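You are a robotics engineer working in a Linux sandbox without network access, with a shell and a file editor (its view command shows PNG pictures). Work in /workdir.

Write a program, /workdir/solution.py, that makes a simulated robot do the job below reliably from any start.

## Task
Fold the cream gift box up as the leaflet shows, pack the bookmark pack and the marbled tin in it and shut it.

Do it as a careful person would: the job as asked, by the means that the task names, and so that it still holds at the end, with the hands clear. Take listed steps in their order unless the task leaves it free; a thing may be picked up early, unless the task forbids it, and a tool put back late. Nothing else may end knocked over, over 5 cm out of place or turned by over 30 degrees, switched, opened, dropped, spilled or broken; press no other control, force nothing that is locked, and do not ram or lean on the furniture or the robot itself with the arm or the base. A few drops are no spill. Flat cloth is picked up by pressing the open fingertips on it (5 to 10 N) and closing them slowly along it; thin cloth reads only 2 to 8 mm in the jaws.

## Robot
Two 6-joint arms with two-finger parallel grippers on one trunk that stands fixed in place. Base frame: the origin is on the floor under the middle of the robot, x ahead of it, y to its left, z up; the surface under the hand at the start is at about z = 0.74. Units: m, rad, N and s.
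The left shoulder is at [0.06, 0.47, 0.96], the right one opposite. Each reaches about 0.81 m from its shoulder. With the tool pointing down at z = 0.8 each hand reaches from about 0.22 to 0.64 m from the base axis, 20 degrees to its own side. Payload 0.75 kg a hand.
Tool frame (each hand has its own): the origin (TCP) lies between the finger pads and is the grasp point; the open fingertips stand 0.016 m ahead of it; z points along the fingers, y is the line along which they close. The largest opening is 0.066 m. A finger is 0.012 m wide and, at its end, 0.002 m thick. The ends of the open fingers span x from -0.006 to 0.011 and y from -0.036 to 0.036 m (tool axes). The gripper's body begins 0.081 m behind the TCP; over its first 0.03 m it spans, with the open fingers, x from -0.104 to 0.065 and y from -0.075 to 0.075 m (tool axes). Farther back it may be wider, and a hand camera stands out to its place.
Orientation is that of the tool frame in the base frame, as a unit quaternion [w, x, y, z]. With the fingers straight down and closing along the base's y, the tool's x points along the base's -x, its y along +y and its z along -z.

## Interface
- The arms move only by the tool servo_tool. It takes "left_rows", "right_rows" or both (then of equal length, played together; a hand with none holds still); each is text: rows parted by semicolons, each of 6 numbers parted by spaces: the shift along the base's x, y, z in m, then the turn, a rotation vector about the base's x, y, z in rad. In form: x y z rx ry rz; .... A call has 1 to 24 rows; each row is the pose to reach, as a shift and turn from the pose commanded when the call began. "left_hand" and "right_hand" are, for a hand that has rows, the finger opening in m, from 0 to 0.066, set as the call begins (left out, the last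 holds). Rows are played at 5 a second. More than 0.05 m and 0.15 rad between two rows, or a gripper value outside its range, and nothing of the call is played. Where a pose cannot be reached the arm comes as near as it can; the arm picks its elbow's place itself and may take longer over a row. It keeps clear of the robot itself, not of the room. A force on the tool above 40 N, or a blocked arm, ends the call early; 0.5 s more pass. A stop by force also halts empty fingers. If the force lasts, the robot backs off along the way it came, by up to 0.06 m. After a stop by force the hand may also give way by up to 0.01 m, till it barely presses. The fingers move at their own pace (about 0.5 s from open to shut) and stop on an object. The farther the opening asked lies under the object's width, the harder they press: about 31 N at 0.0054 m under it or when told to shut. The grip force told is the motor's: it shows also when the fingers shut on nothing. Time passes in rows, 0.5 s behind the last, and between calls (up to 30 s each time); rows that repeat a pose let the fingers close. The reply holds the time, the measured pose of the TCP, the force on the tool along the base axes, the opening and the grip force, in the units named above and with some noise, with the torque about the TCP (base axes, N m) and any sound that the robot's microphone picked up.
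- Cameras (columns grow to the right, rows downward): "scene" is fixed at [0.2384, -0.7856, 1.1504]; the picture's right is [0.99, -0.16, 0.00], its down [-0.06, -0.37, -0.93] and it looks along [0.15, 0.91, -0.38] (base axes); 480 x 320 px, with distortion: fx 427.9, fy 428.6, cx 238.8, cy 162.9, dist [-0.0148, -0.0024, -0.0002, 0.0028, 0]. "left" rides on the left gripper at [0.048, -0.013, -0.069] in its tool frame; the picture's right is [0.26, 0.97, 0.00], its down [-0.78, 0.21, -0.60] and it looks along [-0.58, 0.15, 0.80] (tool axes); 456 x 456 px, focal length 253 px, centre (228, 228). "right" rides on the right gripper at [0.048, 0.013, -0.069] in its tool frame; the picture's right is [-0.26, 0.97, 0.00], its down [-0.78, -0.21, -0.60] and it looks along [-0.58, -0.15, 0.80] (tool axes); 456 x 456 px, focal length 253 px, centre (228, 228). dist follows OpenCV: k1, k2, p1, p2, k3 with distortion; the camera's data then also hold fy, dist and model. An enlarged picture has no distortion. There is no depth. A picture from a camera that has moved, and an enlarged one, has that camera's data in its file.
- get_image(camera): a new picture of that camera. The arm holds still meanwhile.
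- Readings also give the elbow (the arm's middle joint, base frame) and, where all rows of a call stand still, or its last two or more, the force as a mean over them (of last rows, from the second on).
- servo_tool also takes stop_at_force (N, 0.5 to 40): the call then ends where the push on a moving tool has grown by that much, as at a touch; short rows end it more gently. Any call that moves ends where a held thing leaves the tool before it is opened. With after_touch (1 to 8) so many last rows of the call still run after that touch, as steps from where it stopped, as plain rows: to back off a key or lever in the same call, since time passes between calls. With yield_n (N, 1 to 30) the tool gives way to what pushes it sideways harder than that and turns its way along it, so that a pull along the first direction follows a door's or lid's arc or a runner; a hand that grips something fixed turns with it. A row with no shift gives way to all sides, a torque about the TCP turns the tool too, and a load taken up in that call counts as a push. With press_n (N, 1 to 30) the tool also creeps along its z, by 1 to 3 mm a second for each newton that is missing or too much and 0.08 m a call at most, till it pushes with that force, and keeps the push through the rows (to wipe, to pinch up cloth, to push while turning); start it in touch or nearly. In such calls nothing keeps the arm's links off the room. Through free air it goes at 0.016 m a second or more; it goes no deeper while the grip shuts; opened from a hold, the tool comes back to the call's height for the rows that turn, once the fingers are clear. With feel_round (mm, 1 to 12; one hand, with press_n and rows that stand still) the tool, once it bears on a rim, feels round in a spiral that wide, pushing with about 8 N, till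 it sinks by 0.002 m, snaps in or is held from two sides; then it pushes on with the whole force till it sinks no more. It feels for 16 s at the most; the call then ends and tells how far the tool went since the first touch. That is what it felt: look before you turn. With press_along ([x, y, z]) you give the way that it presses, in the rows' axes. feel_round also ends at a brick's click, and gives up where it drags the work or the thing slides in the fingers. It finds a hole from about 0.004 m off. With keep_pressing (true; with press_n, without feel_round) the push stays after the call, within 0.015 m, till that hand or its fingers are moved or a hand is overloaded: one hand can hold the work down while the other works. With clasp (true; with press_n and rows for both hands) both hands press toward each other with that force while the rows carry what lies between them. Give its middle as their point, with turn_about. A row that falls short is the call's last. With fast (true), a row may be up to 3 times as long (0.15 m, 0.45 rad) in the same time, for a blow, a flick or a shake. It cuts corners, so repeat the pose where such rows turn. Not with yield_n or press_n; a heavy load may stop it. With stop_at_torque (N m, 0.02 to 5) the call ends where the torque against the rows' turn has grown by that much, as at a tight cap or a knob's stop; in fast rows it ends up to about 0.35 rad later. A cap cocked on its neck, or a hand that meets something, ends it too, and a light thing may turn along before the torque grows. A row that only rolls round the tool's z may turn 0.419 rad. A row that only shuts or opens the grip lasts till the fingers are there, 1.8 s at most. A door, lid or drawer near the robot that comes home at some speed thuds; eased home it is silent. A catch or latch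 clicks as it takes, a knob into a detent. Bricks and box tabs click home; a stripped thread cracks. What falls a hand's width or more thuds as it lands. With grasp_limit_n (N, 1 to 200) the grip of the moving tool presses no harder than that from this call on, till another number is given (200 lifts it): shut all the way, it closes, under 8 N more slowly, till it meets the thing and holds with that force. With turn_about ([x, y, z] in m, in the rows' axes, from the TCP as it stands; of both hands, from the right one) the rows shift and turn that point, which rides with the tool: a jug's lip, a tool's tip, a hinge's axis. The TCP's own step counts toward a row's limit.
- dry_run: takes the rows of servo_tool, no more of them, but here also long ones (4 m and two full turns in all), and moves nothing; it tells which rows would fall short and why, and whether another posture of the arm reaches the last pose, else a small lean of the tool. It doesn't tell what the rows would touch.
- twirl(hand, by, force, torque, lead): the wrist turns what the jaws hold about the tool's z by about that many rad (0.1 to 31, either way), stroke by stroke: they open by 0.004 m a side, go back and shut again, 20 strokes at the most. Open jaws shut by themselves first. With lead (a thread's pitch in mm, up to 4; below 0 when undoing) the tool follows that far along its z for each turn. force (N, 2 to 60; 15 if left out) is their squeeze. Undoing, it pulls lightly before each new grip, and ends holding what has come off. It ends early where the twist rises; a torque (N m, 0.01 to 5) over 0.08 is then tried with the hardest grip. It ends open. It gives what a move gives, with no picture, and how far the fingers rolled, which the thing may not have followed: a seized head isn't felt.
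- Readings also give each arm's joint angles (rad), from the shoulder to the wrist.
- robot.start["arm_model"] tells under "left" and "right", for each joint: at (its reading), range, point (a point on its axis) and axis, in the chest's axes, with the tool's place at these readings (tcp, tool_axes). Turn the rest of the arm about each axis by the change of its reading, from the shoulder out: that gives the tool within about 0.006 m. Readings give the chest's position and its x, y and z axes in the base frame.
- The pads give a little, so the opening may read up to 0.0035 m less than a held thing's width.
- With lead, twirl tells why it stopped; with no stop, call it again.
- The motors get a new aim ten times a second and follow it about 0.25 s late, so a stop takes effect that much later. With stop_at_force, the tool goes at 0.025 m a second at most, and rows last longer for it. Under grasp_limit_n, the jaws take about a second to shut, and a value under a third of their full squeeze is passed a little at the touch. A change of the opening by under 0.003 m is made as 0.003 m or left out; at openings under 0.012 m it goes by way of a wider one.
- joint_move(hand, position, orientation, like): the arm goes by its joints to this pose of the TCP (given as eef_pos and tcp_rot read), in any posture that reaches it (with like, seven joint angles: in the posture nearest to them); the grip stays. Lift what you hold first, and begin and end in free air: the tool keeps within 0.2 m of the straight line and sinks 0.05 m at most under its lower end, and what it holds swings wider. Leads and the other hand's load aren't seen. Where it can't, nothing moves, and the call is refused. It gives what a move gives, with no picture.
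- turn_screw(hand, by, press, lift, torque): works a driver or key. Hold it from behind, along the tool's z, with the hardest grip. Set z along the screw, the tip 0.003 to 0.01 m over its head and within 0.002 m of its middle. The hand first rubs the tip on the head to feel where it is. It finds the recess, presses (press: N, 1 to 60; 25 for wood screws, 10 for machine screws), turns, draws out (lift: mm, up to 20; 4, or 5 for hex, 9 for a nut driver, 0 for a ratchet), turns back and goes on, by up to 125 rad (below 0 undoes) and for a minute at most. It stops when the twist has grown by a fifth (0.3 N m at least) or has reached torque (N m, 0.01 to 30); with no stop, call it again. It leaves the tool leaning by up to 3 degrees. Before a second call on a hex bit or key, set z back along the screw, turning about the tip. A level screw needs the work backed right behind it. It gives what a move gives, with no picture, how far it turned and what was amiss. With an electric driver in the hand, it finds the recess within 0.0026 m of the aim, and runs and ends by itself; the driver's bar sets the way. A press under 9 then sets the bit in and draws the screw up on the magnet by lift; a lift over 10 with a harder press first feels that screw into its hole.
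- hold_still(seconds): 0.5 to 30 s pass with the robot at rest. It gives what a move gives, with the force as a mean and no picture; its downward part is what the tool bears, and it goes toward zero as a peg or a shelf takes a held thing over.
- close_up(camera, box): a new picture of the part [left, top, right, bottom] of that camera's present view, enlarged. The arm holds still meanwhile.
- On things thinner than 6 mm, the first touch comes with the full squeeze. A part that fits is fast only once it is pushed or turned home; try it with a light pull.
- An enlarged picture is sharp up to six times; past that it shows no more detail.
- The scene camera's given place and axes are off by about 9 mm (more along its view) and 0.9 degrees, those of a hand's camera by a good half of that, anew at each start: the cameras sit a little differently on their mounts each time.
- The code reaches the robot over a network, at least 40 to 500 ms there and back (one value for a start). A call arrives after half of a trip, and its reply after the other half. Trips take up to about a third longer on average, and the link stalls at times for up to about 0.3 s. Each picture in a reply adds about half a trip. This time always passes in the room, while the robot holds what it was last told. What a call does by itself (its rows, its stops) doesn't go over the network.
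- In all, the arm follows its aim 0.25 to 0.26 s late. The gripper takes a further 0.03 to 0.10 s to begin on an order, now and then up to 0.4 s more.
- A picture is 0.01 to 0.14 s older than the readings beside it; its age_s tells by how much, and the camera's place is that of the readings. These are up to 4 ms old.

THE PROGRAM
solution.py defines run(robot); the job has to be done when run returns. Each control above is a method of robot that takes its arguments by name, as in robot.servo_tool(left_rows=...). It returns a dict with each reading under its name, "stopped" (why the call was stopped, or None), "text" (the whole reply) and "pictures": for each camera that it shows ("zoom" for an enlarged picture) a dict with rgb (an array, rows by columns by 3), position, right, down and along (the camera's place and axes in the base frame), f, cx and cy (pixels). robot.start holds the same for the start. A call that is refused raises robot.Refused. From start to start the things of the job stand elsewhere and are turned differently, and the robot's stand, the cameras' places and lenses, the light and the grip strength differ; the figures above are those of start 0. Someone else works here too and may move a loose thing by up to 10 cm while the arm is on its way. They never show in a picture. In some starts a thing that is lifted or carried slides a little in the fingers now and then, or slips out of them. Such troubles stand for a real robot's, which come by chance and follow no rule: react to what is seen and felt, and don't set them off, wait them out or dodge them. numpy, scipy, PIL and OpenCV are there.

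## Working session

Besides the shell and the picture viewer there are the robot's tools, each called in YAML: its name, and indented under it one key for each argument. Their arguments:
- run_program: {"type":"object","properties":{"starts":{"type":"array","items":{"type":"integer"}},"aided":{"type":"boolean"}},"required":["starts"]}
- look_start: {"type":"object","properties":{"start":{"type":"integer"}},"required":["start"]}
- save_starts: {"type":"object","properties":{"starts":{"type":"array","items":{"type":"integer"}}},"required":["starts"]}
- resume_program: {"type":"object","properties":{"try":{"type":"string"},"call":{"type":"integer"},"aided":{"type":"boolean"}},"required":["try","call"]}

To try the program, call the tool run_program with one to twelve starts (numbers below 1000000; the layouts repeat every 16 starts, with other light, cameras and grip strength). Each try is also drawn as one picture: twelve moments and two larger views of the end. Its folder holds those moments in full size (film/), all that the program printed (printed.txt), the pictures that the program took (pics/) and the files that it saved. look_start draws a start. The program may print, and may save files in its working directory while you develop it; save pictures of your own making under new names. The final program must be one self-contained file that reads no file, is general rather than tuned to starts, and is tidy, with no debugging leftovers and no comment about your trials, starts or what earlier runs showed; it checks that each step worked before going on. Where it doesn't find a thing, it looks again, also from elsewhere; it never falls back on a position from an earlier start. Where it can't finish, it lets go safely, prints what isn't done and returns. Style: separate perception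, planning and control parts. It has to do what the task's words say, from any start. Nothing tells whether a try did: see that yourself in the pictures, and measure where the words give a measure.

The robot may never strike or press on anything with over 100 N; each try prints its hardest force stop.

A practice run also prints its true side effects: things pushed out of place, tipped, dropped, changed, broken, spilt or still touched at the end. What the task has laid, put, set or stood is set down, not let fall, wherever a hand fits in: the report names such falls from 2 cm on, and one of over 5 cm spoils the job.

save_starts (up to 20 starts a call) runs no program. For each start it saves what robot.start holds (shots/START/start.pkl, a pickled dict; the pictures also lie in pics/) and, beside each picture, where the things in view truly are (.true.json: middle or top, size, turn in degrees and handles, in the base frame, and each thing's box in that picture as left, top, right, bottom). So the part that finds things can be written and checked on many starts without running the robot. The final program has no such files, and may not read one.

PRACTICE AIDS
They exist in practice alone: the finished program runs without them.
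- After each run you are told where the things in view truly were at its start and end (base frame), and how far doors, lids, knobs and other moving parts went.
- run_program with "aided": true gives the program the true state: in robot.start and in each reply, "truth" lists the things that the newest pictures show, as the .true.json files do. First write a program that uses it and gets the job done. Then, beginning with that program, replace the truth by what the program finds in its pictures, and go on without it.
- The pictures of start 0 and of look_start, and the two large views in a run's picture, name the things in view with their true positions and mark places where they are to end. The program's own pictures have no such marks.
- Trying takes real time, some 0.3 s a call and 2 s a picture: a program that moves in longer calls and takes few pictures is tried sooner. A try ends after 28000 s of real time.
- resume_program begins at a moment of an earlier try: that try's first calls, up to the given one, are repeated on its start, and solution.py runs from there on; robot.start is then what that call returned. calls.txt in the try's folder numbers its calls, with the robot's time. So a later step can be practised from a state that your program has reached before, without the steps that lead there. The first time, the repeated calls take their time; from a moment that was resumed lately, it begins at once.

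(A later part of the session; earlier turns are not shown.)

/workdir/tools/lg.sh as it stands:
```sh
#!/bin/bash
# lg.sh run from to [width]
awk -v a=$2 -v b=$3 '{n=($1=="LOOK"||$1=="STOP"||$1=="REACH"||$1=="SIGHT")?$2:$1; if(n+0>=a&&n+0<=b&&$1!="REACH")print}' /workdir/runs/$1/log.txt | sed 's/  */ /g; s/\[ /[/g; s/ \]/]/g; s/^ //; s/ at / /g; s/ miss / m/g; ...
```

```bash
cd /workdir; tools/lg.sh 075_start90 270 410 210 | cut -c1-220 | head -150
```

```text
LOOK 270 l box ok=1 q=0.69 n=73 tries=1 cpu1.6 spot [428.4 38.3 2.2] d[-0.3 0.5 -0.3] bias [0. -0. 0.6] err [-7.6 0.8 -0.5] ri=7/7~2 ns=85/85~2 nfe=-11/-12~1 nbe=90/91~2 fs=85/84~1 ffe=-5/-6~0 fbe=87/88~1
271 t433 R n3 [-1. -106.1 67.7] m[-1.1 -0.1 -3.5] w59.5 F[9. 6. -6.] g0 | ri=7 ns=85 nfe=-12 nbe=91 fs=84 ffe=-6 fbe=88
272 t436 R n9 [-110.9 -303.8 220.2] m[-0.5 0.5 -1.8] w65.6 F[7. 5. 0.] g0 | ri=7 ns=85 nbe=91 fs=84 ffe=-6 fbe=88
273 t437 R n3 [-111.2 -305.3 195.7] m[-0.9 -1. -4.3] w65.6 F[1. -0. 4.] g0 | ri=7 ns=85 nbe=91 fs=84 ffe=-6 fbe=88
274 t439 L n3 [-2.3 12.6 93.1] m[-2.3 -2.4 -2.5] w65.6 F[1. -2. -5.] g0 | ri=7 ns=85 nfe=-12 nbe=91 fs=84 ffe=-6 fbe=88
275 t440 L n3 [-0.4 15.3 73.2] m[-0.4 0.3 -0.4] w65.6 F[-0. -1. 4.] g0 | ri=7 ns=85 nfe=-12 nbe=91 fs=84 ffe=-6 fbe=88
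LOOK 276 l box ok=1 q=0.75 n=126 tries=1 cpu0.4 spot [428.2 37.6 2.7] d[-0.3 -0.7 0.5] bias [0.1 0.4 0.9] err [-7.3 0.4 0.3] ri=7/7~1 ns=85/85~2 nfe=-11/-12~1 nbe=90/91~2 fs=86/84~1 ffe=-5/-6~0 fbe=87/88~1
277 t442 L n5 [-0.1 14.3 3.6] m[-0.1 -0.7 -0.1] w43.5 F[2. -2. 14.] g0 | ri=7 ns=85 nfe=-12 nbe=91 fs=84 ffe=-6 fbe=88
278 t444 L n5 [-5.1 -48.5 4.3] m[4. 3.7 0.7] w43.2 F[-5. 12. 12.] g0 | ri=7 ns=85 nfe=-12 nbe=91 fs=84 ffe=-6 fbe=88
279 t445 L n2 [-5.7 -50.6 4.1] m[3.4 1.6 0.5] w43.2 F[-4. 11. 11.] g0 | ri=7 ns=85 nfe=-12 nbe=91 fs=84 ffe=-6 fbe=88
280 t446 L n2 [2.1 16.8 11.9] m[2.1 1.8 -3.7] w43.5 F[9. -14. -6.] g0 | ri=7 ns=85 nfe=-12 nbe=91 fs=84 ffe=-6 fbe=88
281 t447 L n3 [2.3 16.1 99.5] m[2.3 1.1 -4.1] w65.6 F[4. -3. -6.] g0 | ri=7 ns=85 nfe=-12 nbe=91 fs=84 ffe=-6 fbe=88
LOOK 282 l box ok=1 q=0.75 n=137 tries=1 cpu0.4 spot [427.1 -25.1 2.2] d[5. 4.9 -0.1] bias [-0.4 -0.2 -0.] err [-7.4 0.2 0.2] ri=7/7~1 ns=85/85~2 nfe=-11/-12~1 nbe=90/91~2 fs=86/84~1 ffe=-5/-6~0 fbe=88/88~1
283 t450 L n7 [-81.5 296.9 222.1] m[4.4 -1.7 0.1] w65.6 F[6. -4. -1.] g0 | ri=7 ns=85 nfe=-12 nbe=91 ffe=-6
284 t451 L n3 [-85. 298.9 197.8] m[0.9 0.4 -2.2] w65.6 F[1. -0. 3.] g0 | ri=7 ns=85 nfe=-12 nbe=91 ffe=-6
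285 t453 R n6 [-4.8 15.1 98.5] m[-4.8 0.1 2.8] w65.6 F[-8. -8. 0.] g0 | ri=7 ns=85 nfe=-12 nbe=91 fs=84 ffe=-6 fbe=88
286 t454 R n3 [-1.1 16.1 77.1] m[-1.1 1.1 3.4] w65.6 F[2. 2. 4.] g0 | ri=7 ns=85 nfe=-12 nbe=91 fs=84 ffe=-6 fbe=88
LOOK 287 r box ok=1 q=0.77 n=125 tries=1 cpu0.4 spot [428.4 -24.6 2.] d[1.3 0.5 -0.2] bias [-0.7 -0.3 -0.] err [-6.1 0.7 0.] ri=7/7~2 ns=86/85~2 nfe=-11/-12~1 nbe=90/91~1 fs=85/84~1 ffe=-5/-6~0 fbe=87/88~1
288 t456 R n5 [-2.1 17.4 3.7] m[-2.1 2.4 0.1] w43.5 F[-2. -1. 7.] g0 | ri=7 ns=85 nfe=-12 nbe=91 fs=84 ffe=-6 fbe=88
289 t457 R n1 [-5.8 13.9 3.7] m[0.7 4. 0.1] w43.5 F[10. 12. 7.] g0 | ri=7 ns=85 nfe=-12 nbe=91 fs=84 ffe=-6 fbe=88
290 t458 R n2 [-7.5 12.3 3.5] m[-1. 2.4 -0.1] w43.5 F[10. 11. 7.] g0 | ri=7 ns=85 nfe=-12 nbe=91 fs=84 ffe=-6 fbe=88
291 t459 R n2 [-1.4 17.8 13.2] m[-1.4 2.8 -2.4] w43.5 F[1. 2. -6.] g0 | ri=7 ns=85 nfe=-12 nbe=91 fs=84 ffe=-6 fbe=88
292 t460 R n3 [-1.6 17.8 101.5] m[-1.6 2.8 -2.1] w65.6 F[1. 2. -5.] g0 | ri=7 ns=85 nfe=-12 nbe=91 fs=84 ffe=-6 fbe=88
LOOK 293 r box ok=1 q=0.78 n=146 tries=1 cpu0.3 spot [422.9 -30.2 2.1] d[0.8 -0.3 -0.1] bias [-0.1 0. -0.4] err [-5.6 1.3 -0.1] ri=7/7~2 ns=86/85~2 nfe=-11/-12~1 nbe=91/91~1 fs=85/84~1 ffe=-5/-6~0 fbe=87/88~1
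294 t463 R n9 [-102. -101.2 96.6] m[-2.3 3.2 -0.4] w39.7 F[7. 8. -2.] g0 | ri=7 ns=85 nfe=-12 nbe=91 fs=84 ffe=-6 fbe=88
295 t464 R n3 [-102.2 -101.8 74.4] m[-2.5 2.6 -0.6] w39.7 F[1. 2. 4.] g0 | ri=7 ns=85 nfe=-12 nbe=91 fs=84 ffe=-6 fbe=88
LOOK 296 r box ok=1 q=0.65 n=64 tries=1 cpu0.4 spot [422.5 -31.9 1.8] d[-0.3 -1.6 -0.2] bias [0.1 0.8 -0.3] err [-6. -0.4 -0.3] ri=7/7~2 ns=85/85~1 nfe=-11/-12~1 nbe=91/91~2 fs=85/84~2 ffe=-5/-6~0 fbe=87/88~2
297 t468 L n11 [-3.3 104.6 38.6] m[-3.3 -1.4 -0.4] w59.5 F[-6. 4. 3.] g0 | ri=7 ns=85 nfe=-12 nbe=91 fs=84 fbe=88
298 t469 L n3 [-3.4 103.5 16.3] m[-3.4 -2.5 -0.7] w59.5 F[-5. 4. 3.] g0 | ri=7 ns=85 nfe=-12 nbe=91 fs=84 fbe=88
299 t470 L n4 [-1. 104. 5.4] m[-1. -2. 0.4] w59.5 F[-4. 2. 17.] g0 | ri=7 ns=85 nfe=-12 nbe=91 fs=84 fbe=88
300 t471 R n3 [-107.8 -100.9 31.1] m[-3.4 3.5 1.1] w29.4 F[1. 0. 2.] g0 | ri=7 ns=85 nfe=-12 nbe=91 fs=84 fbe=88
301 t473 R n3 [-101.3 -101.8 31.1] m[-0.2 2.6 1.1] w5.1 F[-4. -5. 1.] g5 | ri=7 ns=81 nfe=-8 nbe=91 fs=84 fbe=88
302 t474 R n19 [-82. -101. 32.1] m[-18.6 -69. 2.1] w3.5 F[-0. -1. 0.] g1 | ri=7 ns=89 nfe=12 nbe=91 fs=84 fbe=88
STOP 302 row 4 (right hand): the held thing left the tool; 
303 t478 L n16 [-1. 103.6 5.2] m[-1. -2.4 0.2] w59.5 F[-5. 4. 20.] g0 R n16 [-66.8 -30.8 29.8] m[-3.4 1.2 -0.2] w3.5 F[-6. -10. 2.] g1 | ri=7 ns=88 nfe=140 nbe=91 fs=84 fbe=88
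304 t481 R n12 [-74.1 -25.2 28.7] m[-1.6 0.6 -1.3] w3.5 F[6. 7. -4.] g1 | ri=7 ns=86 nfe=153 nbe=91 fs=84 fbe=88
305 t484 R n9 [-52.2 -66.9 26.9] m[-2.5 0. -3.1] w3.5 F[8. 10. -6.] g1 | ri=7 ns=87 nfe=82 nbe=91 fs=84 fbe=88
306 t485 R n4 [-52.9 -68. 71.6] m[-1.9 -1.1 -3.4] w24.6 F[1. 0. -6.] g0 | ri=7 ns=86 nfe=82 nbe=91 fs=84 fbe=88
307 t487 R n4 [-65.1 -96.3 94.2] m[-1. -1.3 -2.8] w39.7 F[6. 7. -4.] g0 | ri=7 ns=86 nfe=82 nbe=91 fs=84 fbe=88
308 t488 R n3 [-65.3 -96.5 73.7] m[-1.3 -1.5 -1.3] w39.7 F[0. 1. 2.] g0 | ri=7 ns=86 nfe=82 nbe=91 fs=84 fbe=88
LOOK 309 r box ok=1 q=0.65 n=70 tries=1 cpu1.4 spot [421.9 -32.1 2.3] d[-0.7 -0.3 0.5] bias [0. 0. -0.1] err [-6.6 -0.6 0.1] ri=7/7~2 ns=82/86~1 nfe=-4/82~1 nbe=91/91~2 fs=85/84~2 fbe=87/88~2
310 t491 R n7 [-102.1 -105.6 29.2] m[-1.2 -0.5 -0.8] w29.4 F[1. -0. 3.] g0 | ri=7 ns=86 nfe=82 nbe=91 fs=84 fbe=88
311 t493 R n3 [-97.1 -106.4 28.5] m[-0.4 -1.3 -1.5] w4.2 F[-6. -6. 2.] g0 | ri=7 ns=86 nfe=82 nbe=91 fs=84 fbe=88
312 t497 R n18 [-67. -28.9 30.3] m[-3.6 3.1 0.3] w4.2 F[-6. -9. 2.] g0 | ri=7 ns=80 nfe=155 nbe=91 fs=84 fbe=88
313 t500 R n12 [-74.2 -25. 28.2] m[-1.8 0.8 -1.8] w4.2 F[5. 6. -4.] g0 | ri=7 ns=73 nfe=159 nbe=91 fs=84 fbe=88
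314 t503 R n9 [-49.3 -67. 27.9] m[0.4 -0.1 -2.1] w4.2 F[9. 9. -6.] g0 | ri=7 ns=73 nfe=104 nbe=91 fs=84 fbe=88
315 t504 R n4 [-52.3 -66.6 72.8] m[-0.5 0.3 -2.2] w25.3 F[-0. 1. -6.] g0 | ri=7 ns=73 nfe=93 nbe=91 fs=84 fbe=88
316 t506 R n4 [-62.2 -93.3 95.5] m[-0.1 -0.1 -1.5] w40.3 F[8. 8. -4.] g0 | ri=7 ns=73 nfe=92 nbe=91 fs=84 fbe=88
317 t507 R n3 [-62.1 -93.6 74.4] m[0. -0.5 -0.6] w40.3 F[0. 1. 3.] g0 | ri=7 ns=73 nfe=92 nbe=91 fs=84 fbe=88
LOOK 318 r box ok=1 q=0.71 n=69 tries=1 cpu1.4 spot [422.9 -31.8 1.9] d[1. 0.3 -0.4] bias [-0.1 0. -0.4] err [-5.6 -0.3 -0.3] ri=7/7~2 ns=82/73~4 nfe=92/92~1 nbe=91/91~2 fs=85/84~2 fbe=87/88~2
319 t511 R n11 [96.7 -106.5 97.3] m[1.2 -1.4 0.3] w40.3 F[-9. -4. 1.] g0 | ri=7 ns=73 nbe=91 fs=83 ffe=-6 fbe=88
320 t512 R n3 [97. -105.7 75.9] m[1.6 -0.7 0.9] w40.3 F[1. 0. 4.] g0 | ri=7 nbe=91 fs=83 ffe=-6 fbe=88
LOOK 321 r box ok=1 q=0.74 n=162 tries=1 cpu0.6 spot [423.4 -30.5 2.3] d[0.5 1.3 0.4] bias [-0.2 -0.7 -1.] err [-5.2 1. 0.1] ri=7/7~2 nbe=91/91~2 fs=85/83~1 ffe=-5/-6~0 fbe=87/88~2
322 t514 R n3 [99.4 -107.3 29.4] m[-0.5 -2.2 -0.6] w30.1 F[-4. -2. 3.] g0 | ri=7 nbe=91 fs=83 ffe=-6 fbe=88
323 t515 R n3 [96. -106.2 26.6] m[-0.7 -1.1 -3.4] w4.2 F[16. 7. -6.] g0 | ri=7 nbe=91 fs=83 ffe=-3 fbe=88
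324 t521 R n24 [62.6 -33.8 32.6] m[-0.8 -1.8 2.6] w4.5 F[-15. -11. 2.] g1 | ri=7 nfe=92 nbe=91 fs=80 ffe=131 fbe=88
325 t522 R n1 [63.9 -30.6 29.] m[0.5 1.3 -1.] w4.2 F[9. 7. 0.] g1 | ri=7 nfe=92 nbe=91 fs=82 ffe=136 fbe=88
326 t526 R n13 [70.9 -23.9 34.2] m[-1.5 1.9 4.2] w5.1 F[5. 4. -3.] g3 | ri=7 ba=2 nbe=91 fs=80 ffe=148 fbe=88
327 t529 R n10 [48.1 -65.2 26.3] m[-1.5 1.7 -3.7] w4.2 F[5. 4. 0.] g0 | ri=7 nfe=92 nbe=91 fs=84 ffe=89 fbe=88
STOP 327 row 10 (right hand): the held thing left the tool; 
328 t530 L n1 [-0.7 101.8 5.5] m[-0.6 -2.8 0.5] w59.5 F[-2. 1. 15.] g0 R n1 [48. -68.7 24.6] m[-1.7 -1.8 -5.4] w3.8 F[12. 11. -6.] g0 | ri=7 nfe=92 nbe=91 fs=84 ffe=84 fbe=88
329 t531 R n4 [49.6 -67.5 70.8] m[-1.4 -0.6 -4.2] w25.0 F[2. 2. -6.] g0 | ri=7 nfe=92 nbe=91 fs=84 ffe=83 fbe=88
330 t533 R n5 [61.5 -95.5 92.4] m[-0.9 -2. -4.6] w40.0 F[11. 9. -3.] g0 | ri=7 nbe=91 fs=84 ffe=83 fbe=88
331 t534 R n3 [61.9 -94.5 73.4] m[-0.5 -1. -1.6] w40.0 F[1. 2. 4.] g0 | ri=7 nbe=91 fs=84 ffe=83 fbe=88
LOOK 332 r box ok=1 q=0.71 n=76 tries=1 cpu1.5 spot [422.8 -31.1 1.9] d[-0.6 -0.6 -0.3] bias [0. 0. -0.5] err [-5.1 1.5 0.3] ri=7/7~2 nbe=91/91~2 fs=86/84~1 ffe=84/83~1 fbe=87/88~2
333 t537 L n3 [-0.7 105.2 70.6] m[-0.6 -0. -3.] w59.5 F[2. -3. -7.] g0 | ri=7 nfe=92 nbe=91 fs=84 ffe=83 fbe=88
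334 t540 L n9 [-83.7 302.3 220.8] m[-1.2 -1.8 -1.2] w65.6 F[7. -6. -0.] g0 | ri=7 ns=73 nfe=92 nbe=91 fs=84 ffe=83 fbe=88
335 t541 L n3 [-83.6 304.8 197.6] m[-1. 0.8 -2.4] w65.6 F[0. 0. 4.] g0 | ri=7 ns=73 nfe=92 nbe=91 fs=84 ffe=83 fbe=88
336 t544 R n9 [-0. -85.7 228.3] m[0.4 -2. -3.2] w65.9 F[1. 1. -6.] g0 | ri=7 ns=73 nfe=92 nbe=91 fs=84 ffe=83 fbe=88
337 t545 R n3 [-0.7 -86.1 207.7] m[-0.3 -2.4 -1.8] w65.9 F[-0. 1. 4.] g0 | ri=7 ns=73 nfe=92 nbe=91 fs=84 ffe=83 fbe=88
LOOK 338 r box ok=1 q=0.77 n=243 tries=1 cpu12.2 spot [421.3 -31.6 1.6] d[-1.5 -0.5 -0.3] bias [0.8 0.2 -1.5] err [-6. -0.4 -0.1] ri=7/7~4 ns=75/73~1 nfe=86/92~1 nbe=90/91~1 fs=85/84~1 ffe=84/83~1 fbe=87/88~4
339 t559 R n9 [-0.2 -149.6 101.4] m[-0.2 0.4 -0.6] w65.9 F[2. -0. 4.] g0 | ri=7 ns=73 nfe=92 nbe=91 fs=84 ffe=83 fbe=88
340 t561 R n3 [-0.2 -149.6 79.5] m[-0.2 0.4 -0.5] w65.9 F[2. 1. 4.] g0 | ri=7 ns=73 nfe=92 nbe=91 fs=84 ffe=83 fbe=88
LOOK 341 r box ok=1 q=0.77 n=142 tries=1 cpu1.0 spot [421.6 -31.3 1.9] d[0.3 0.3 0.2] bias [-0.2 -0.2 -0.8] err [-5.8 -0.1 0.1] ri=6/7~3 in=-2/-1~4 ns=75/73~2 nfe=86/92~1 nbe=90/91~2 fs=85/84~1 ffe=84/83~1 fbe=
342 t563 R n5 [-0.5 -186. 58.1] m[-0.5 0. -0.9] w0.0 F[1. 1. 4.] g22 | ri=7 ns=73 nfe=92 nbe=91 fs=84 ffe=83 fbe=88
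343 t565 R n3 [-0.8 -185.2 36.4] m[-0.8 0.8 -0.6] w0.0 F[-6. -2. 4.] g22 | ri=7 ns=73 nfe=92 nbe=91 fs=84 ffe=83 fbe=88
344 t567 L n10 [-2.6 2.9 39.6] m[-2.6 -2.1 0.6] w29.4 F[0. -1. 2.] g0 | ri=7 ns=73 nfe=92 nbe=91 fs=84 ffe=83 fbe=88
345 t568 L n3 [-2.7 2.8 17.1] m[-2.7 -2.2 0.1] w29.4 F[-7. 6. 5.] g0 | ri=7 ns=73 nfe=92 nbe=91 fs=84 ffe=83 fbe=88
346 t570 L n4 [-1.9 3.4 5.5] m[-1.9 -1.6 0.5] w29.8 F[-3. 4. 19.] g1 | ri=7 ns=73 nfe=92 nbe=91 fs=84 ffe=83 fbe=88
347 t572 R n10 [0.6 -152.5 30.6] m[0.6 -1. -0.4] w0.0 F[-3. -8. -5.] g22 | fr=5 ri=23 in=10 ns=73 nfe=92 nbe=91 fs=84 ffe=83 fbe=88
348 t574 R n6 [0.6 -118.1 68.4] m[0.6 -0.7 -0.7] w0.0 F[-0. -4. -5.] g22 | fr=29 ri=35 in=14 ns=73 nfe=92 nbe=91 fs=84 ffe=83 fbe=88
349 t576 R n1 [0.5 -111.8 72.6] m[0.5 0.3 1.1] w12.8 F[1. -3. -5.] g0 | fr=40 ri=35 in=11 ns=73 nfe=92 nbe=91 fs=84 ffe=83 fbe=88
350 t577 R n1 [0.6 -104.3 74.2] m[0.6 1. 1.3] w23.7 F[-7. -7. 6.] g0 | fr=48 ri=35 in=10 ns=73 nfe=92 nbe=91 fs=84 ffe=83 fbe=88
351 t578 R n1 [-0.2 -97.2 72.7] m[-0.2 0.2 -0.3] w33.6 F[-7. -6. 5.] g0 | fr=59 ri=32 in=9 ns=73 nfe=92 nbe=91 fs=83 ffe=84 fbe=88
352 t580 R n3 [-1. -69.4 70.5] m[-1. 1.6 -0.] w43.5 F[-6. -6. 4.] g0 | fr=83 ri=28 in=7 ns=73 nfe=92 nbe=91 fs=82 ffe=88 fbe=88
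353 t581 R n2 [-0.8 -56.3 65.8] m[-0.8 2.5 2.1] w43.8 F[-7. -6. 6.] g0 | fr=91 ri=34 in=10 ns=74 nfe=100 nbe=91 fs=82 ffe=94 fbe=88
354 t582 R n2 [-0.7 -52. 49.5] m[-0.7 1.4 0.6] w44.2 F[-7. -3. 7.] g2 | fr=86 ri=68 in=13 ns=81 nfe=105 nbe=91 fs=84 ffe=93 fbe=88
355 t583 L n5 [0.1 100.6 70.3] m[0.1 0.6 -2.7] w29.4 F[7. -8. -6.] g0 | fr=84 ri=74 in=13 ns=83 nfe=103 nbe=89 fs=85 ffe=90 fbe=88
356 t584 L n2 [-2.3 106.3 15.8] m[-2.3 0.3 -1.2] w59.5 F[-6. 4. 4.] g0 | fr=84 ri=74 in=13 ns=83 nfe=103 nbe=89 fs=85 ffe=90 fbe=88
357 t586 L n4 [-1.3 104.8 5.3] m[-1.3 -1.2 0.3] w60.2 F[-6. 5. 18.] g1 | fr=84 ri=75 in=12 ns=84 nfe=103 nbe=89 fs=86 ffe=90 fbe=88
358 t587 R n2 [-0.6 -54. 39.4] m[-0.6 -1.2 -2.6] w43.8 F[-7. -5. 6.] g1 | fr=84 ri=92 in=12 ns=91 nfe=102 nbe=89 fs=89 ffe=89 fbe=88
359 t588 R n3 [-0.3 -53.2 41.4] m[-0.3 -0.8 5.8] w38.4 F[-12. -11. 15.] g0 | fr=84 ri=93 in=15 ns=92 nfe=100 nbe=89 fs=90 ffe=90 fbe=88
360 t589 R n2 [2.3 -51.8 41.] m[2.3 4.2 19.5] w36.8 F[5. 4. 0.] g3 | fr=86 ri=88 in=22 ns=91 nfe=98 nbe=89 fs=89 ffe=89 fbe=88
STOP 360 row 2 (right hand): 40 N (the readings are from after the stop); 
361 t590 L n1 [-1.1 106.7 6.4] m[-0.5 1.5 -3.7] w59.5 F[6. -4. -8.] g0 | fr=86 ri=88 in=22 ns=91 nfe=98 nbe=89 fs=89 ffe=89 fbe=87
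362 t592 L n5 [0.1 135.2 40.7] m[0.7 0.9 -3.9] w65.6 F[7. -6. -7.] g0 | fr=86 ri=88 in=22 ns=91 nfe=97 nbe=89 fs=89 ffe=89 fbe=87
363 t593 L n2 [-0. 135.8 74.1] m[0.5 1.5 -2.9] w65.6 F[0. -1. -6.] g0 | fr=86 ri=88 in=22 ns=91 nfe=97 nbe=89 fs=89 ffe=89 fbe=87
364 t594 R n1 [0.9 -53.4 41.7] m[-1.5 -1.6 -3.5] w36.5 F[2. 2. -5.] g3 | fr=86 ri=89 in=21 ns=91 nfe=97 nbe=89 fs=89 ffe=89 fbe=87
365 t596 R n5 [0.9 -54. 83.6] m[-0.5 -3.4 -6.6] w50.6 F[2. 1. -7.] g0 | fr=53 ri=52 in=10 ns=86 nfe=92 nbe=89 fs=84 ffe=83 fbe=87
366 t597 R n2 [-0.4 -53.6 96.7] m[-1.9 -3.1 -5.4] w50.6 F[1. 0. -6.] g0 | fr=48 ri=49 in=10 ns=86 nfe=92 nbe=89 fs=84 ffe=83 fbe=87
367 t599 L n10 [-81.7 303.8 219.7] m[0. -0.2 -2.3] w65.6 F[8. -4. -0.] g0 | fr=48 ri=49 in=10 ns=86 nfe=92 nbe=89 fs=84 ffe=83 fbe=87
368 t600 L n3 [-82.6 305.2 195.8] m[-0.9 1.1 -4.2] w65.6 F[0. -0. 4.] g0 | fr=48 ri=49 in=10 ns=86 nfe=92 nbe=89 fs=84 ffe=83 fbe=87
369 t602 R n6 [-98.2 -238. 219.2] m[1.1 -2.4 -2.8] w65.9 F[6. 5. 1.] g0 | fr=48 ri=49 in=10 ns=86 nfe=92 nbe=89 fbe=87
370 t604 R n3 [-99.9 -238.9 195.3] m[-0.6 -3.2 -4.7] w65.9 F[1. 0. 4.] g0 | fr=48 ri=49 in=10 ns=86 nfe=92 nbe=89 fbe=87
371 t606 R n7 [-0.2 -86.3 231.2] m[0.2 -2.6 -0.3] w65.9 F[-7. -6. -1.] g0 | fr=48 ri=49 in=10 ns=86 nfe=92 nbe=89 fs=84 ffe=83
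372 t607 R n3 [-1. -85.6 210.] m[-0.5 -1.9 0.5] w65.9 F[0. 1. 4.] g0 | fr=48 ri=49 in=10 ns=86 nfe=92 nbe=89 fs=84 ffe=83
LOOK 373 r box ok=1 q=0.70 n=172 tries=2 cpu31.6 spot [428.9 18.6 2.4] d[7.4 49.9 0.5] bias [0. -0.1 0.1] err [1.4 0.1 0.2] fr=48/48~1 ri=49/49~3 in=54/10~4 ns=75/86~2 nfe=86/92~2 nbe=90/89~4 fs=85/84~4 ffe=86/
374 t639 R n8 [0.8 -151.6 101.9] m[0.8 -1.6 -0.1] w65.9 F[0. -0. 4.] g0 | fr=48 ri=49 in=10 ns=86 nfe=92 nbe=89 fs=84 ffe=83 fbe=87
375 t640 R n3 [1.1 -151.4 80.2] m[1.1 -1.4 0.2] w65.9 F[1. 2. 3.] g0 | fr=48 ri=49 in=10 ns=86 nfe=92 nbe=89 fs=84 ffe=83 fbe=87
LOOK 376 r box ok=1 q=0.77 n=113 tries=1 cpu1.0 spot [429.3 19. 2.4] d[0.4 0.4 0.1] bias [-0.2 -0.2 -0.5] err [1.9 0.4 0.2] fr=48/48~1 ri=48/49~3 in=54/10~4 ns=75/86~2 nfe=86/92~2 nbe=90/89~4 fs=85/84~2 ffe=86/
377 t643 R n3 [1.1 -91.7 103.1] m[1.1 -1.4 0.1] w44.2 F[-7. -4. 2.] g0 | fr=48 ri=49 in=10 ns=86 nfe=92 nbe=89 fs=84 ffe=83 fbe=87
378 t644 R n3 [0.8 -91. 81.3] m[0.8 -0.7 0.2] w44.2 F[1. -1. 3.] g0 | fr=48 ri=49 in=10 ns=86 nfe=92 nbe=89 fs=84 ffe=83 fbe=87
379 t647 L n10 [0.2 5.3 41.1] m[0.2 0.3 2.1] w29.4 F[0. -0. 2.] g0 | fr=48 ri=49 in=10 ns=86 nfe=92 nbe=89 fs=84 ffe=83 fbe=87
380 t648 L n3 [-0.7 4.3 18.5] m[-0.7 -0.7 1.5] w29.4 F[-6. 5. 3.] g0 | fr=48 ri=49 in=10 ns=86 nfe=92 nbe=89 fs=84 ffe=83 fbe=87
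381 t649 L n4 [-0.5 4. 5.3] m[-0.5 -1. 0.3] w29.4 F[-2. 2. 18.] g0 | fr=48 ri=49 in=10 ns=86 nfe=92 nbe=89 fs=84 ffe=83 fbe=86
382 t652 R n11 [3.3 -55.2 51.6] m[3.3 -2. 3.5] w45.4 F[-10. -10. 6.] g4 | fr=79 ri=34 in=7 ns=86 nfe=92 nbe=89 fs=83 ffe=88 fbe=86
383 t654 L n5 [0.4 35.7 58.8] m[0.4 -64.3 -14.2] w29.4 F[1. -1. 2.] g0 | fr=52 ri=38 in=7 ns=86 nfe=92 nbe=89 fs=83 ffe=83 fbe=86
STOP 383 row 3 (right hand): the held thing left the tool; 
384 t655 L n3 [1.3 102.8 69.2] m[1.3 2.8 -3.8] w29.4 F[8. -6. -5.] g0 R n3 [-4.9 -49.4 45.1] m[-4.9 3.7 -2.9] w44.2 F[2. 1. 4.] g0 | fr=47 ri=38 in=7 ns=86 nfe=92 nbe=89 fs=83 ffe=83 fbe=86
385 t656 L n2 [0.4 107.8 14.9] m[0.4 1.8 -2.1] w59.5 F[-4. 3. 4.] g0 | fr=47 ri=38 in=7 ns=86 nfe=92 nbe=89 fs=83 ffe=83 fbe=86
386 t658 L n4 [0.3 107.5 4.9] m[0.3 1.5 -0.1] w59.5 F[-8. 5. 21.] g0 | fr=46 ri=38 in=7 ns=86 nfe=92 nbe=89 fs=83 ffe=83 fbe=86
387 t659 R n4 [-5. -54. 32.8] m[-5. -1.2 -9.3] w44.2 F[-9. -8. 2.] g0 | fr=45 ri=38 in=7 ns=86 nfe=92 nbe=89 fs=83 ffe=83 fbe=86
388 t660 R n3 [-1.4 -52.4 33.2] m[-1.4 -0. -2.4] w39.0 F[-11. -12. 2.] g0 | fr=45 ri=39 in=7 ns=86 nfe=92 nbe=89 fs=83 ffe=83 fbe=86
389 t661 R n2 [2.8 -57.1 23.5] m[2.8 -1.1 2.] w27.2 F[-12. -14. 3.] g0 | fr=46 ri=44 in=7 ns=86 nfe=92 nbe=89 fs=83 ffe=83 fbe=86
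390 t663 R n7 [4.2 -53.1 30.] m[4.2 10.1 10.8] w7.4 F[7. 9. 9.] g28 | fr=65 ri=35 in=6 ns=86 nfe=92 nbe=89 fs=82 ffe=84 fbe=86
391 t665 R n6 [3.3 -55.6 29.1] m[3.3 7.6 10.5] w6.4 F[14. 15. 1.] g28 | fr=61 ri=31 in=6 ns=86 nfe=92 nbe=89 fs=82 ffe=83 fbe=86
392 t667 R n5 [2.3 -52.7 30.8] m[2.3 10.5 11.8] w6.1 F[-6. -6. 4.] g28 | fr=67 ri=29 in=5 ns=86 nfe=92 nbe=89 fs=82 ffe=85 fbe=86
393 t669 R n7 [2.4 -52.4 30.9] m[2.4 10.9 11.9] w5.8 F[6. 9. 12.] g28 | fr=68 ri=29 in=5 ns=86 nfe=92 nbe=89 fs=81 ffe=85 fbe=86
394 t671 R n6 [2.5 -56.4 28.3] m[2.5 6.9 13.3] w7.7 F[-2. -1. 22.] g16 | fr=61 ri=37 in=6 ns=86 nfe=92 nbe=89 fs=81 ffe=83 fbe=86
395 t673 R n5 [2.4 -55.1 29.6] m[2.4 8.1 15.] w6.1 F[9. 10. 5.] g28 | fr=62 ri=29 in=5 ns=86 nfe=92 nbe=89 fs=81 ffe=83 fbe=86
396 t674 R n5 [2.6 -52.5 31.] m[2.6 10.8 16.] w5.8 F[-6. -6. 9.] g28 | fr=68 ri=28 in=5 ns=86 nfe=92 nbe=89 fs=81 ffe=85 fbe=86
397 t676 R n7 [2.7 -51.8 31.] m[2.7 11.5 16.] w5.8 F[6. 6. 16.] g28 | fr=69 ri=27 in=5 ns=86 nfe=92 nbe=89 fs=81 ffe=85 fbe=86
398 t678 R n6 [2.7 -55.7 28.3] m[2.7 7.5 17.3] w7.7 F[-5. -5. 26.] g14 | fr=62 ri=37 in=6 ns=86 nfe=92 nbe=89 fs=81 ffe=83 fbe=86
399 t680 R n5 [2.9 -54.5 29.3] m[2.9 8.7 18.7] w6.1 F[7. 8. 8.] g28 | fr=63 ri=28 in=5 ns=86 nfe=92 nbe=89 fs=80 ffe=83 fbe=86
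400 t682 R n5 [3. -51.7 30.9] m[3. 11.6 19.9] w5.8 F[-3. -2. 13.] g28 | fr=68 ri=27 in=5 ns=86 nfe=92 nbe=89 fs=80 ffe=84 fbe=86
401 t684 R n7 [3. -50. 31.3] m[3. 13.2 20.3] w5.1 F[4. 6. 17.] g28 | fr=71 ri=25 in=5 ns=86 nfe=92 nbe=89 fs=80 ffe=85 fbe=86
402 t686 R n6 [3.1 -56.3 27.2] m[3.1 6.9 20.2] w8.6 F[-10. -10. 28.] g16 | fr=60 ri=39 in=6 ns=86 nfe=92 nbe=89 fs=80 ffe=83 fbe=86
403 t687 R n3 [2.3 -56.2 32.9] m[2.3 7. 5.8] w8.3 F[11. 13. -6.] g15 | fr=58 ri=38 in=6 ba=2 ns=86 nfe=92 nbe=89 fs=80 ffe=83 fbe=86
404 t688 R n4 [1.2 -57.8 33.2] m[1.2 5.5 6.] w24.3 F[11. 11. -5.] g0 | fr=50 ri=38 in=6 ns=86 nfe=92 nbe=89 fs=80 ffe=83 fbe=86
405 t690 R n3 [-0.3 -64.9 84.] m[-0.3 -1.7 -3.7] w24.3 F[2. 2. -6.] g0 | fr=48 ri=38 in=6 ns=86 nfe=92 nbe=89 fs=80 ffe=83 fbe=86
406 t691 L n4 [1. 108.6 84.4] m[1. 2.6 -3.3] w59.5 F[1. -1. -6.] g0 | fr=47 ri=38 in=6 ns=86 nfe=92 nbe=89 fs=80 ffe=83 fbe=86
407 t694 L n10 [-88.2 254.7 219.8] m[0.4 -0.3 -2.2] w65.6 F[6. -4. -2.] g0 | fr=47 ri=38 in=6 ns=86 nfe=92 nbe=89 fs=80 ffe=83 fbe=86
408 t695 L n3 [-88.7 257. 196.1] m[-0.1 2. -3.9] w65.6 F[1. -1. 3.] g0 | fr=47 ri=38 in=6 ns=86 nfe=92 nbe=89 fs=80 ffe=83 fbe=86
409 t697 R n6 [-112.4 -285.6 220.9] m[-0.9 -1.1 -1.1] w65.9 F[6. 4. 1.] g0 | fr=47 ri=38 in=6 ns=86 nfe=92 nbe=89 fbe=86
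410 t698 R n3 [-112.6 -285.6 196.6] m[-1.1 -1.1 -3.4] w65.9 F[1. 0. 4.] g0 | fr=47 ri=38 in=6 ns=86 nfe=92 nbe=89 fbe=86
```

```bash
cd /workdir; cat src/c_perception.py
```

```text
# ======================================================================================
# Perception
# ======================================================================================

TABLE_CODE, SHADED_CODE = colour_code([COLOURS['table'], COLOURS['shaded']])

# The corners of one finger, in the tool frame, with y counted from its inner face.
FINGER = np.array([(x, y, z) for z, x_range, thickness in ((17, (-4, 9), 3), (-20, (-18, 23), 18),
                                                           (-50, (-30, 35), 30))
                   for x in x_range for y in (-1, thickness)], float)
# The outline of an open finger's end, as the hand's camera sees it.
FINGERTIP = np.array([(15.3, 43.3, -14), (9.5, 32.1, 13.7), (.2, 31.6, 12.7), (-9, 34, -14)])


class Camera:
    """A pinhole. The columns of `axes` are the picture's right, its down and the line of sight."""

    def __init__(self, position, axes, focal=250., centre=(0., 0.)):
        self.position, self.axes, self.focal, self.centre = position, axes, focal, np.array(centre)

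    def project(self, points):
        seen = (points - self.position) @ self.axes
        depth = np.where(seen[..., 2:] > 5, seen[..., 2:], np.nan)
        return self.centre + self.focal * seen[..., :2] / depth

    def rays(self, pixels):
        return unit(np.c_[(pixels - self.centre) / self.focal, np.ones(len(pixels))]) @ self.axes.T

    def moved(self, twist):
        return Camera(self.position + twist[:3], rotation(twist[3:]) @ self.axes, self.focal, self.centre)


def stated_camera(picture):
    """The camera of a picture, placed as the robot reads it."""
    left, _, right = np.linalg.svd(np.array([picture['right'], picture['down'], picture['along']]).T)
    return Camera(1000 * np.array(picture['position']), left @ right, picture['f'],
                  (picture['cx'] - .5, picture['cy'] - .5))


def as_background(codes, thing):
    """Colour codes in which reds pass for the table, unless the thing that is looked for is red."""
    if thing is None or thing.is_red:
        return codes
    redness = np.clip((codes[..., 1:2] - 1.3) / .6, 0, 1)
    return codes + redness * (TABLE_CODE - codes)


class View:
    """A picture in which to look for a thing, its camera, and which of its pixels the robot hides."""

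    def __init__(self, picture, camera, thing=None):
        self.camera = camera
        self.code = as_background(colour_code(picture['rgb']), thing)
        self.hidden = np.zeros(self.code.shape[:2], np.uint8)
        self.blurred = {}

    def hide_fingers(self, tcp, turn, opening):
        for sign in (1, -1):
            pixels = self.camera.project((FINGER + [0, opening / 2, 0]) * [1, sign, 1] @ turn.T + tcp)
            pixels = pixels[np.isfinite(pixels[:, 0])].astype(np.int32)
            cv2.fillConvexPoly(self.hidden, cv2.convexHull(pixels), 1)

    def hide_balls(self, centres, radii):
        depths = (centres - self.camera.position) @ self.camera.axes[:, 2]
        for pixel, radius, depth in zip(self.camera.project(centres), radii, depths):
            if depth > radius:
                cv2.circle(self.hidden, tuple(int(v) for v in pixel), int(self.camera.focal * radius / depth), 1, -1)

    def shrink(self, factor):
        """Brings the picture down to fewer pixels, for a thing that is very near."""
        self.code, self.hidden = (cv2.resize(image, None, fx=1 / factor, fy=1 / factor, interpolation=cv2.INTER_AREA)
                                  for image in (self.code, self.hidden))
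        camera = self.camera
        self.camera = Camera(camera.position, camera.axes, camera.focal / factor, (camera.centre + .5) / factor - .5)

    def colours(self, pixels, blur):
        """Colour codes at a two-dimensional array of pixels; NaN where nothing is seen."""
        if not pixels.size:
            return np.zeros(pixels.shape[:2] + (3,))
        blur = round(2 * blur) / 2 + .2
        if blur not in self.blurred:
            self.blurred[blur] = cv2.GaussianBlur(self.code, (0, 0), blur)
            self.blurred[blur][cv2.dilate(self.hidden, np.ones((int(2 * blur) + 3,) * 2)) > 0] = np.nan
        pixels = np.clip(np.nan_to_num(pixels, nan=-9), -9, 9999).astype(np.float32)
        return cv2.remap(self.blurred[blur], pixels, None, cv2.INTER_LINEAR, borderValue=(np.nan,) * 3)


def render(pieces, eye, rays):
    """How far each ray gets among the (slab, frame) pieces, and the colour code that it meets."""
    depths, codes = np.full(len(rays), np.inf), np.tile(TABLE_CODE, (len(rays), 1))
    for slab, (axes, origin) in pieces:
        depth, face = slab.first_hit((eye - origin) @ axes, rays @ axes)
        nearer = depth < depths
        shade = slab.is_card * np.clip(1 - 1.2 * slab.normals @ axes[2], 0, 1)
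        palette = slab.codes + shade[:, None] * (SHADED_CODE - slab.codes)
        depths[nearer], codes[nearer] = depth[nearer], palette[face[nearer]]
    return depths, codes


class Edges:
    """The points on a thing's edges at which a camera should see a change of colour, `reach`
    pixels to either side."""

    def __init__(self, thing, values, camera, reach, others=(), ignored=()):
        frames = thing.frames(values)
        pieces = list(zip(thing.slabs, frames))
        pieces += [piece for other in others for piece in zip(other.slabs, other.frames())]
        points = thing.edge_points(values)
        tangents = np.vstack([slab.tangents @ axes.T for slab, (axes, _) in zip(thing.slabs, frames)])
        pixels = camera.project(points)
        runs = np.nan_to_num(camera.project(points + tangents) - pixels)
        pixels, normals = np.nan_to_num(pixels), unit(runs[:, ::-1] * [1, -1])
        probes = np.vstack([pixels, pixels - reach * normals, pixels + reach * normals])
        depths, codes = render(pieces, camera.position, camera.rays(probes))
        distances = np.linalg.norm(points - camera.position, axis=1)
        contrast = np.subtract(*np.split(as_background(codes, thing), 3)[1:])
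        strength = np.linalg.norm(contrast, axis=1)
        foreshortening = np.linalg.norm(runs, axis=1) * distances / camera.focal
        parts = np.concatenate([[slab.part] * len(slab.points) for slab in thing.slabs])
        self.chosen = ((depths[:len(points)] > distances - 1.5) & (strength > .25) & (foreshortening > .3)
                       & ~np.isin(parts, ignored))
        self.points, self.pixels, self.normals, self.parts, self.strength, self.contrast = (
            array[self.chosen] for array in (points, pixels, normals, parts, strength, unit(contrast)))

    def responses(self, view, offsets, reach):
        """How much of the expected change of colour shows at each offset across each edge."""
        side = lambda shift: view.colours(
            self.pixels[:, None] + (offsets + shift)[:, None] * self.normals[:, None], reach * .4)
        change = np.einsum('nok,nk->no', side(-reach) - side(reach), self.contrast)
        return change / self.strength[:, None]


def evidence(responses):
    """Edges that show count for a guess, edges that are missing count against it."""
    return np.nansum(np.clip(responses, -.3, .8) - .2, -1)


class Template:
    """Pairs of points to either side of a thing's edges, for coarse searches in steps of `step`."""

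    def __init__(self, thing, values, eye, step, most, others=()):
        self.step, self.middle = step, to_world(values[:3], [0, 0, 0])[0]
        sight = unit(self.middle - eye)
        right = unit(np.cross(sight, [0, 1, 0]))
        camera = Camera(eye, np.stack([right, np.cross(sight, right), sight], 1), np.linalg.norm(self.middle - eye))
        edges = Edges(thing, values, camera, .8 * step, others, thing.doubtful_parts())
        sparse = slice(None, None, 1 + len(edges.points) // most)
        rays = [camera.rays(edges.pixels + sign * .8 * step * edges.normals) for sign in (-1, 1)]
        self.sides = [(eye + ray * (edges.points[:, 2:] - eye[2]) / ray[:, 2:])[sparse] for ray in rays]
        self.expected = (edges.contrast / edges.strength[:, None])[sparse]

    def best(self, guesses, place, views):
        """The guess that the pictures bear out best. `place` moves points as guesses say."""
        scores = np.zeros(len(guesses))
        for start in range(0, len(guesses), 4000):
            chunk = slice(start, start + 4000)
            sides = [place(guesses[chunk], side) for side in self.sides]
            for view in views:
                blur = .35 * self.step * view.camera.focal / np.linalg.norm(self.middle - view.camera.position)
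                first, second = (view.colours(view.camera.project(side), blur) for side in sides)
                scores[chunk] += evidence(np.einsum('snk,nk->sn', first - second, self.expected))
        return guesses[scores.argmax()]


def steps_up_to(limit, size):
    return size * np.arange(-np.ceil(limit / size), np.ceil(limit / size) + 1)


def search_spot(thing, values, views, span, turn_span, step, others=()):
    """The best spot within `span` and `turn_span` of the given one."""
    eye = views[0].camera.position if span < 150 else to_world(values[:3], 600 * UP)[0]
    template = Template(thing, values, eye, step, 200 if span > 50 else 600, others)
    shifts = steps_up_to(span, step)
    turns = steps_up_to(min(turn_span, thing.turn_limit), step / DEG / thing.radius)
    place = lambda spots, points: to_world(spots, to_local(values[:3], points))
    return template.best(values[:3] + grid(shifts, shifts, turns), place, views)


def search_camera(thing, view, span):
    """The camera, turned by up to `span` about each of its axes so that the thing shows best."""
    eye = view.camera.position
    template = Template(thing, thing.values, eye, 8, 200)
    turns = steps_up_to(span * DEG, 7 / np.linalg.norm(template.middle - eye))
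    guesses = grid(turns, turns, steps_up_to(span * DEG, 2 * DEG)) @ view.camera.axes.T
    best = template.best(guesses, lambda turns, points: eye + (points - eye) @ rotation(turns), [view])
    return view.camera.moved(np.r_[0, 0, 0, best])


def search_angle(thing, values, crease, view, camera, others):
    """The angle of one crease, within its doubt, that the picture bears out best."""
    k = thing.index[crease]
    angles = thing.values[k] + np.arange(-2.5 * thing.doubts[k], 2.5 * thing.doubts[k] + 1, 2.5)
    scores = []
    for angle in angles:
        edges = Edges(thing, np.r_[values[:k], angle, values[k + 1:]], camera, 2, others)
        best = np.max(edges.responses(view, np.arange(-2., 2.5), 2), 1)
        scores.append(evidence(best - .15) - .5 * ((angle - thing.values[k]) / thing.doubts[k]) ** 2)
    return angles[np.argmax(scores)]


Fit = namedtuple('Fit', 'values doubts camera camera_covariance seen matched')


def refine(thing, values, view, camera_doubts, radii, others=(), ignored=()):
    """Draws the thing's edges onto those of the picture, by moving the thing and the camera as
    far as their doubts allow. `radii` tells how many pixels off to look, round by round."""
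    count = len(values)
    prior = np.r_[thing.values, np.zeros(6)]
    firmness = np.r_[thing.doubts, camera_doubts] ** -2.
    state = np.r_[values, np.zeros(6)]
    for radius in radii:
        camera = view.camera.moved(state[count:])
        reach = max(1.5, radius / 3)
        edges = Edges(thing, state[:count], camera, reach, others, ignored)
        offsets = np.arange(-radius - .5, radius + .6, .5)
        responses = edges.responses(view, offsets, reach)
        seen = np.isfinite(responses[:, abs(offsets) <= 2.5]).all(1)
        responses = np.nan_to_num(responses)
        peaks = 1 + np.argmax((responses * np.exp(-.5 * (offsets / radius) ** 2))[:, 1:-1], 1)
        before, peak, after = (responses[np.arange(len(peaks)), peaks + k] for k in (-1, 0, 1))
        found = offsets[peaks] + .25 * np.clip((after - before) / np.maximum(2 * peak - before - after, 1e-3), -1, 1)
        trust = seen * np.clip(2.5 * peak - .3, 0, 1) * np.minimum(edges.strength, 1)
        across = lambda shift: np.sum((camera.project(edges.points + shift) - edges.pixels) * edges.normals, 1)
        gradient = np.nan_to_num(np.stack([across(axis) for axis in np.eye(3)], 1))
        motions = [thing.edge_points(state[:count] + change)[edges.chosen] - edges.points
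                   for change in .1 * np.eye(count)]
        jacobian = np.c_[np.einsum('pnk,nk->np', 10 * np.array(motions), gradient), -gradient,
                         -np.cross(edges.points - camera.position, gradient)]
        change, scale = np.zeros(count + 6), max(.8, radius / 3)
        for _ in range(6):
            misfit = found - jacobian @ change
            weights = trust / (1 + (misfit / scale) ** 2) ** 2 / (2 * scale) ** 2
            covariance = np.linalg.inv(jacobian.T @ (jacobian * weights[:, None]) + np.diag(firmness))
            change = covariance @ (jacobian.T @ (weights * found) + firmness * (prior - state))
        state += change
    matched = seen & (peak > .25) & (abs(misfit) < 1.3)
    return Fit(state[:count], np.sqrt(np.diag(covariance))[:count], view.camera.moved(state[count:]),
               covariance[count:, count:], edges.parts[seen], edges.parts[matched])


def quality(fit):
    """The share of the edges in view that were found where the fit puts them."""
    return len(fit.matched) / (len(fit.seen) + 8)


# How far a camera may be off: its place, and its turn in rad.
CALIBRATED = np.array([2., 2., 2., .005, .005, .004])
UNCALIBRATED = np.array([15., 15., 15., .08, .08, .08])


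def locate(thing, view, span, turn_span, others=()):
    """Fits a thing that lies within `span` and `turn_span` of its last spot to a calibrated picture."""
    values = thing.values.copy()
    for step in [step for step in (18, 9) if span > 8 * step] + [3]:
        values[:3] = search_spot(thing, values, [view], span, turn_span, step, others)
        span, turn_span = 1.3 * step, 1.3 * step / DEG / thing.radius
    rough = refine(thing, values, view, CALIBRATED, (5, 3), others, thing.doubtful_parts())
    values = rough.values
    for crease, k in thing.index.items():
        if thing.doubts[k] > 2.5:
            values[k] = search_angle(thing, values, crease, view, rough.camera, others)
    return refine(thing, values, view, CALIBRATED, (4, 3, 2, 2), others)


def camera_by_fingers(pictures, camera):
    """Where a hand's camera sits in the tool frame, told by the outline of the open fingers."""
    brightness = np.mean([colour_code(picture['rgb'])[..., 0] for picture in pictures], 0)
    points, outward = [], []
    for outline in (FINGERTIP, FINGERTIP * [1, -1, 1]):
        pixels = camera.project(outline)
        for k in range(3):
            normal = unit((pixels[k + 1] - pixels[k])[::-1] * [1, -1])
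            points.append(np.linspace(outline[k], outline[k + 1], 12)[2:-2])
            outward += [normal * np.sign(normal @ (pixels[k] - pixels.mean(0)))] * 8
    shift = np.zeros(3)
    for span, step, blur in ((18, 2, 3), (3, .6, 1.2), (.6, .2, .8)):
        shifts = shift + grid(*[steps_up_to(span, step)] * 3)
        pixels, across = camera.project(np.vstack(points) - shifts[:, None]), blur * np.array(outward)
        blurred = cv2.GaussianBlur(brightness, (0, 0), blur)
        outside, inside = (cv2.remap(blurred, np.float32(pixels + side * across), None, cv2.INTER_LINEAR)
                           for side in (1, -1))
        shift = shifts[np.minimum(outside - inside, 1).sum(1).argmax()]
    return camera.position + shift


class HandEye:
    """Where a hand and its camera truly are. `errors` holds each joint's offset, how that grows
    with its angle, and the camera's turn on its mount; `bias` is what the latest look adds."""

    SPREAD = np.r_[.02, .02, .02, .04, .04, .07, .01, .01, .01, .004, .008, .002, .01, .01, .01]
    USUAL_JOINTS = np.array([0., .6, 1.1, 0., 1.3, 0.])

    def __init__(self, hand, tcp, turn, camera):
        self.hand, self.errors, self.bias = hand, np.zeros(len(self.SPREAD)), np.zeros(3)
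        self.mount = Camera((camera.position - tcp) @ turn, turn.T @ camera.axes, camera.focal, camera.centre)
        self.camera_place = self.mount.position

    def joints_of(self, stated):
        turn = stated.axes @ self.mount.axes.T
        return joints_for(self.hand, stated.position - turn @ self.mount.position, turn)

    def offsets(self, joints):
        return self.errors[:6] + self.errors[6:12] * (joints - self.USUAL_JOINTS)

    def tool(self, joints):
        return tool_pose(self.hand, joints + self.offsets(joints))

    def camera(self, joints):
        (tcp, turn), tilt = self.tool(joints), rotation(self.errors[12:])
        return Camera(tcp + turn @ (TIP + tilt @ (self.camera_place - TIP)), turn @ tilt @ self.mount.axes,
                      self.mount.focal, self.mount.centre)

    def settle(self, joints, found):
        """Takes in where a picture showed the camera to be."""
        due, tip = self.camera(joints), aim_of_tool(*self.tool(joints)).tip
        self.bias = found.position + found.axes @ due.axes.T @ (tip - due.position) - tip


class Calibration:
    """Finds both hands' errors, and the spots at which the blank lay, from all its sightings."""

    NOISE = np.diag([.8, .8, .8, .003, .003, .002]) ** 2

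    def __init__(self, eyes):
        self.eyes, self.spots, self.sightings = eyes, [], []

    def count(self, hand):
        return sum(sighting[0] == hand for sighting in self.sightings)

    def add(self, hand, joints, fit):
        """Takes in where the camera was found to be, from the blank at its latest spot."""
        axes, origin = frame_of(fit.values[:3])
        whitening = np.linalg.inv(np.linalg.cholesky(fit.camera_covariance + self.NOISE))
        self.sightings.append((hand, joints, len(self.spots) - 1, whitening,
                               (fit.camera.position - origin) @ axes, axes.T @ fit.camera.axes))
        start = np.concatenate([self.eyes[hand].errors for hand in HANDS] + self.spots)
        self._adopt(least_squares(self._misfits, start, args=(np.array(self.spots),), x_scale='jac',
                                  loss='soft_l1', f_scale=2).x)

    def _adopt(self, state):
        count = len(HandEye.SPREAD)
        self.eyes['left'].errors, self.eyes['right'].errors, spots = np.split(state, [count, 2 * count])
        self.spots = list(spots.reshape(-1, 3))

    def _misfits(self, state, guesses):
        self._adopt(state)
        misfits = [eye.errors / eye.SPREAD for eye in self.eyes.values()] + list((self.spots - guesses) / 100)
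        for hand, joints, k, whitening, position, axes in self.sightings:
            due, (turn, origin) = self.eyes[hand].camera(joints), frame_of(self.spots[k])
            misfits.append(whitening @ np.r_[origin + turn @ position - due.position, rotvec(turn @ axes @ due.axes.T)])
        return np.concatenate(misfits)


class TableMap:
    """Where the table top lies bare, and where something stands on it or beside it."""

    CELL, CORNER, SHAPE = 8., np.array([120., -640.]), (100, 170)

    def __init__(self, sightings, covered):
        """`sightings` pairs each view with the things that lay in it; `covered` are things
        that are taken to have table under them."""
        cells = self.CORNER + self.CELL * grid(*map(range, self.SHAPE))
        cells = np.c_[cells, np.full(len(cells), TABLE)]
        bare, other = np.zeros((2, len(cells)))
        for view, things in sightings:
            rays = unit(cells - view.camera.position)
            pieces = [piece for thing in things for piece in zip(thing.slabs, thing.frames())]
            screened = np.isfinite(render(pieces, view.camera.position, rays)[0])
            colours = view.colours(view.camera.project(cells)[:, None], 1.5)[:, 0]
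            near_blank = ndimage.binary_dilation(screened.reshape(self.SHAPE), iterations=6).ravel()
            screened = ndimage.binary_dilation(screened.reshape(self.SHAPE)).ravel()
            seen = np.isfinite(colours[:, 0]) & ~screened & (rays[:, 2] < -.45)
            if np.sum(seen & near_blank) > 30:
                usual = np.quantile(colours[seen & near_blank, 1], .3)
                alike = colours[:, 1] < usual + .25
                bare += seen & alike
                other += seen & ~alike
        under = [render(zip(thing.slabs, thing.frames()), to_world(thing.spot, 5000 * UP)[0],
                        unit(cells - to_world(thing.spot, 5000 * UP)[0]))[0] < np.inf for thing in covered]
        table = (2 * bare > other) | (np.any(under, 0) & (other == 0))
        table = ndimage.median_filter(table.reshape(self.SHAPE), 3)
        table = ndimage.binary_fill_holes(ndimage.binary_closing(table, iterations=3))
        table = ndimage.binary_opening(table, iterations=3)
        patches, _ = ndimage.label(table)
        self.table = patches == 1 + np.argmax(np.bincount(patches[table])[1:])
        in_front = (np.cumsum(self.table, 0) == 0) & self.table.any(0)
        patches, _ = ndimage.label(~self.table & ~in_front)
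        self.standing = np.isin(patches, patches[-1][patches[-1] > 0])
        depth = lambda area: self.CELL * (ndimage.distance_transform_edt(area) - ndimage.distance_transform_edt(~area))
        self._support, self._clearance = depth(self.table), depth(~self.standing)

    def _read(self, field, points):
        index = np.moveaxis((points[..., :2] - self.CORNER) / self.CELL, -1, 0)
        return ndimage.map_coordinates(field, index, order=1, mode='nearest')

    def support(self, points):
        """How far inside the table's edges the points lie."""
        return self._read(self._support, points)

    def clearance(self, points):
        """How far the points lie from anything that stands."""
        return self._read(self._clearance, points)
```

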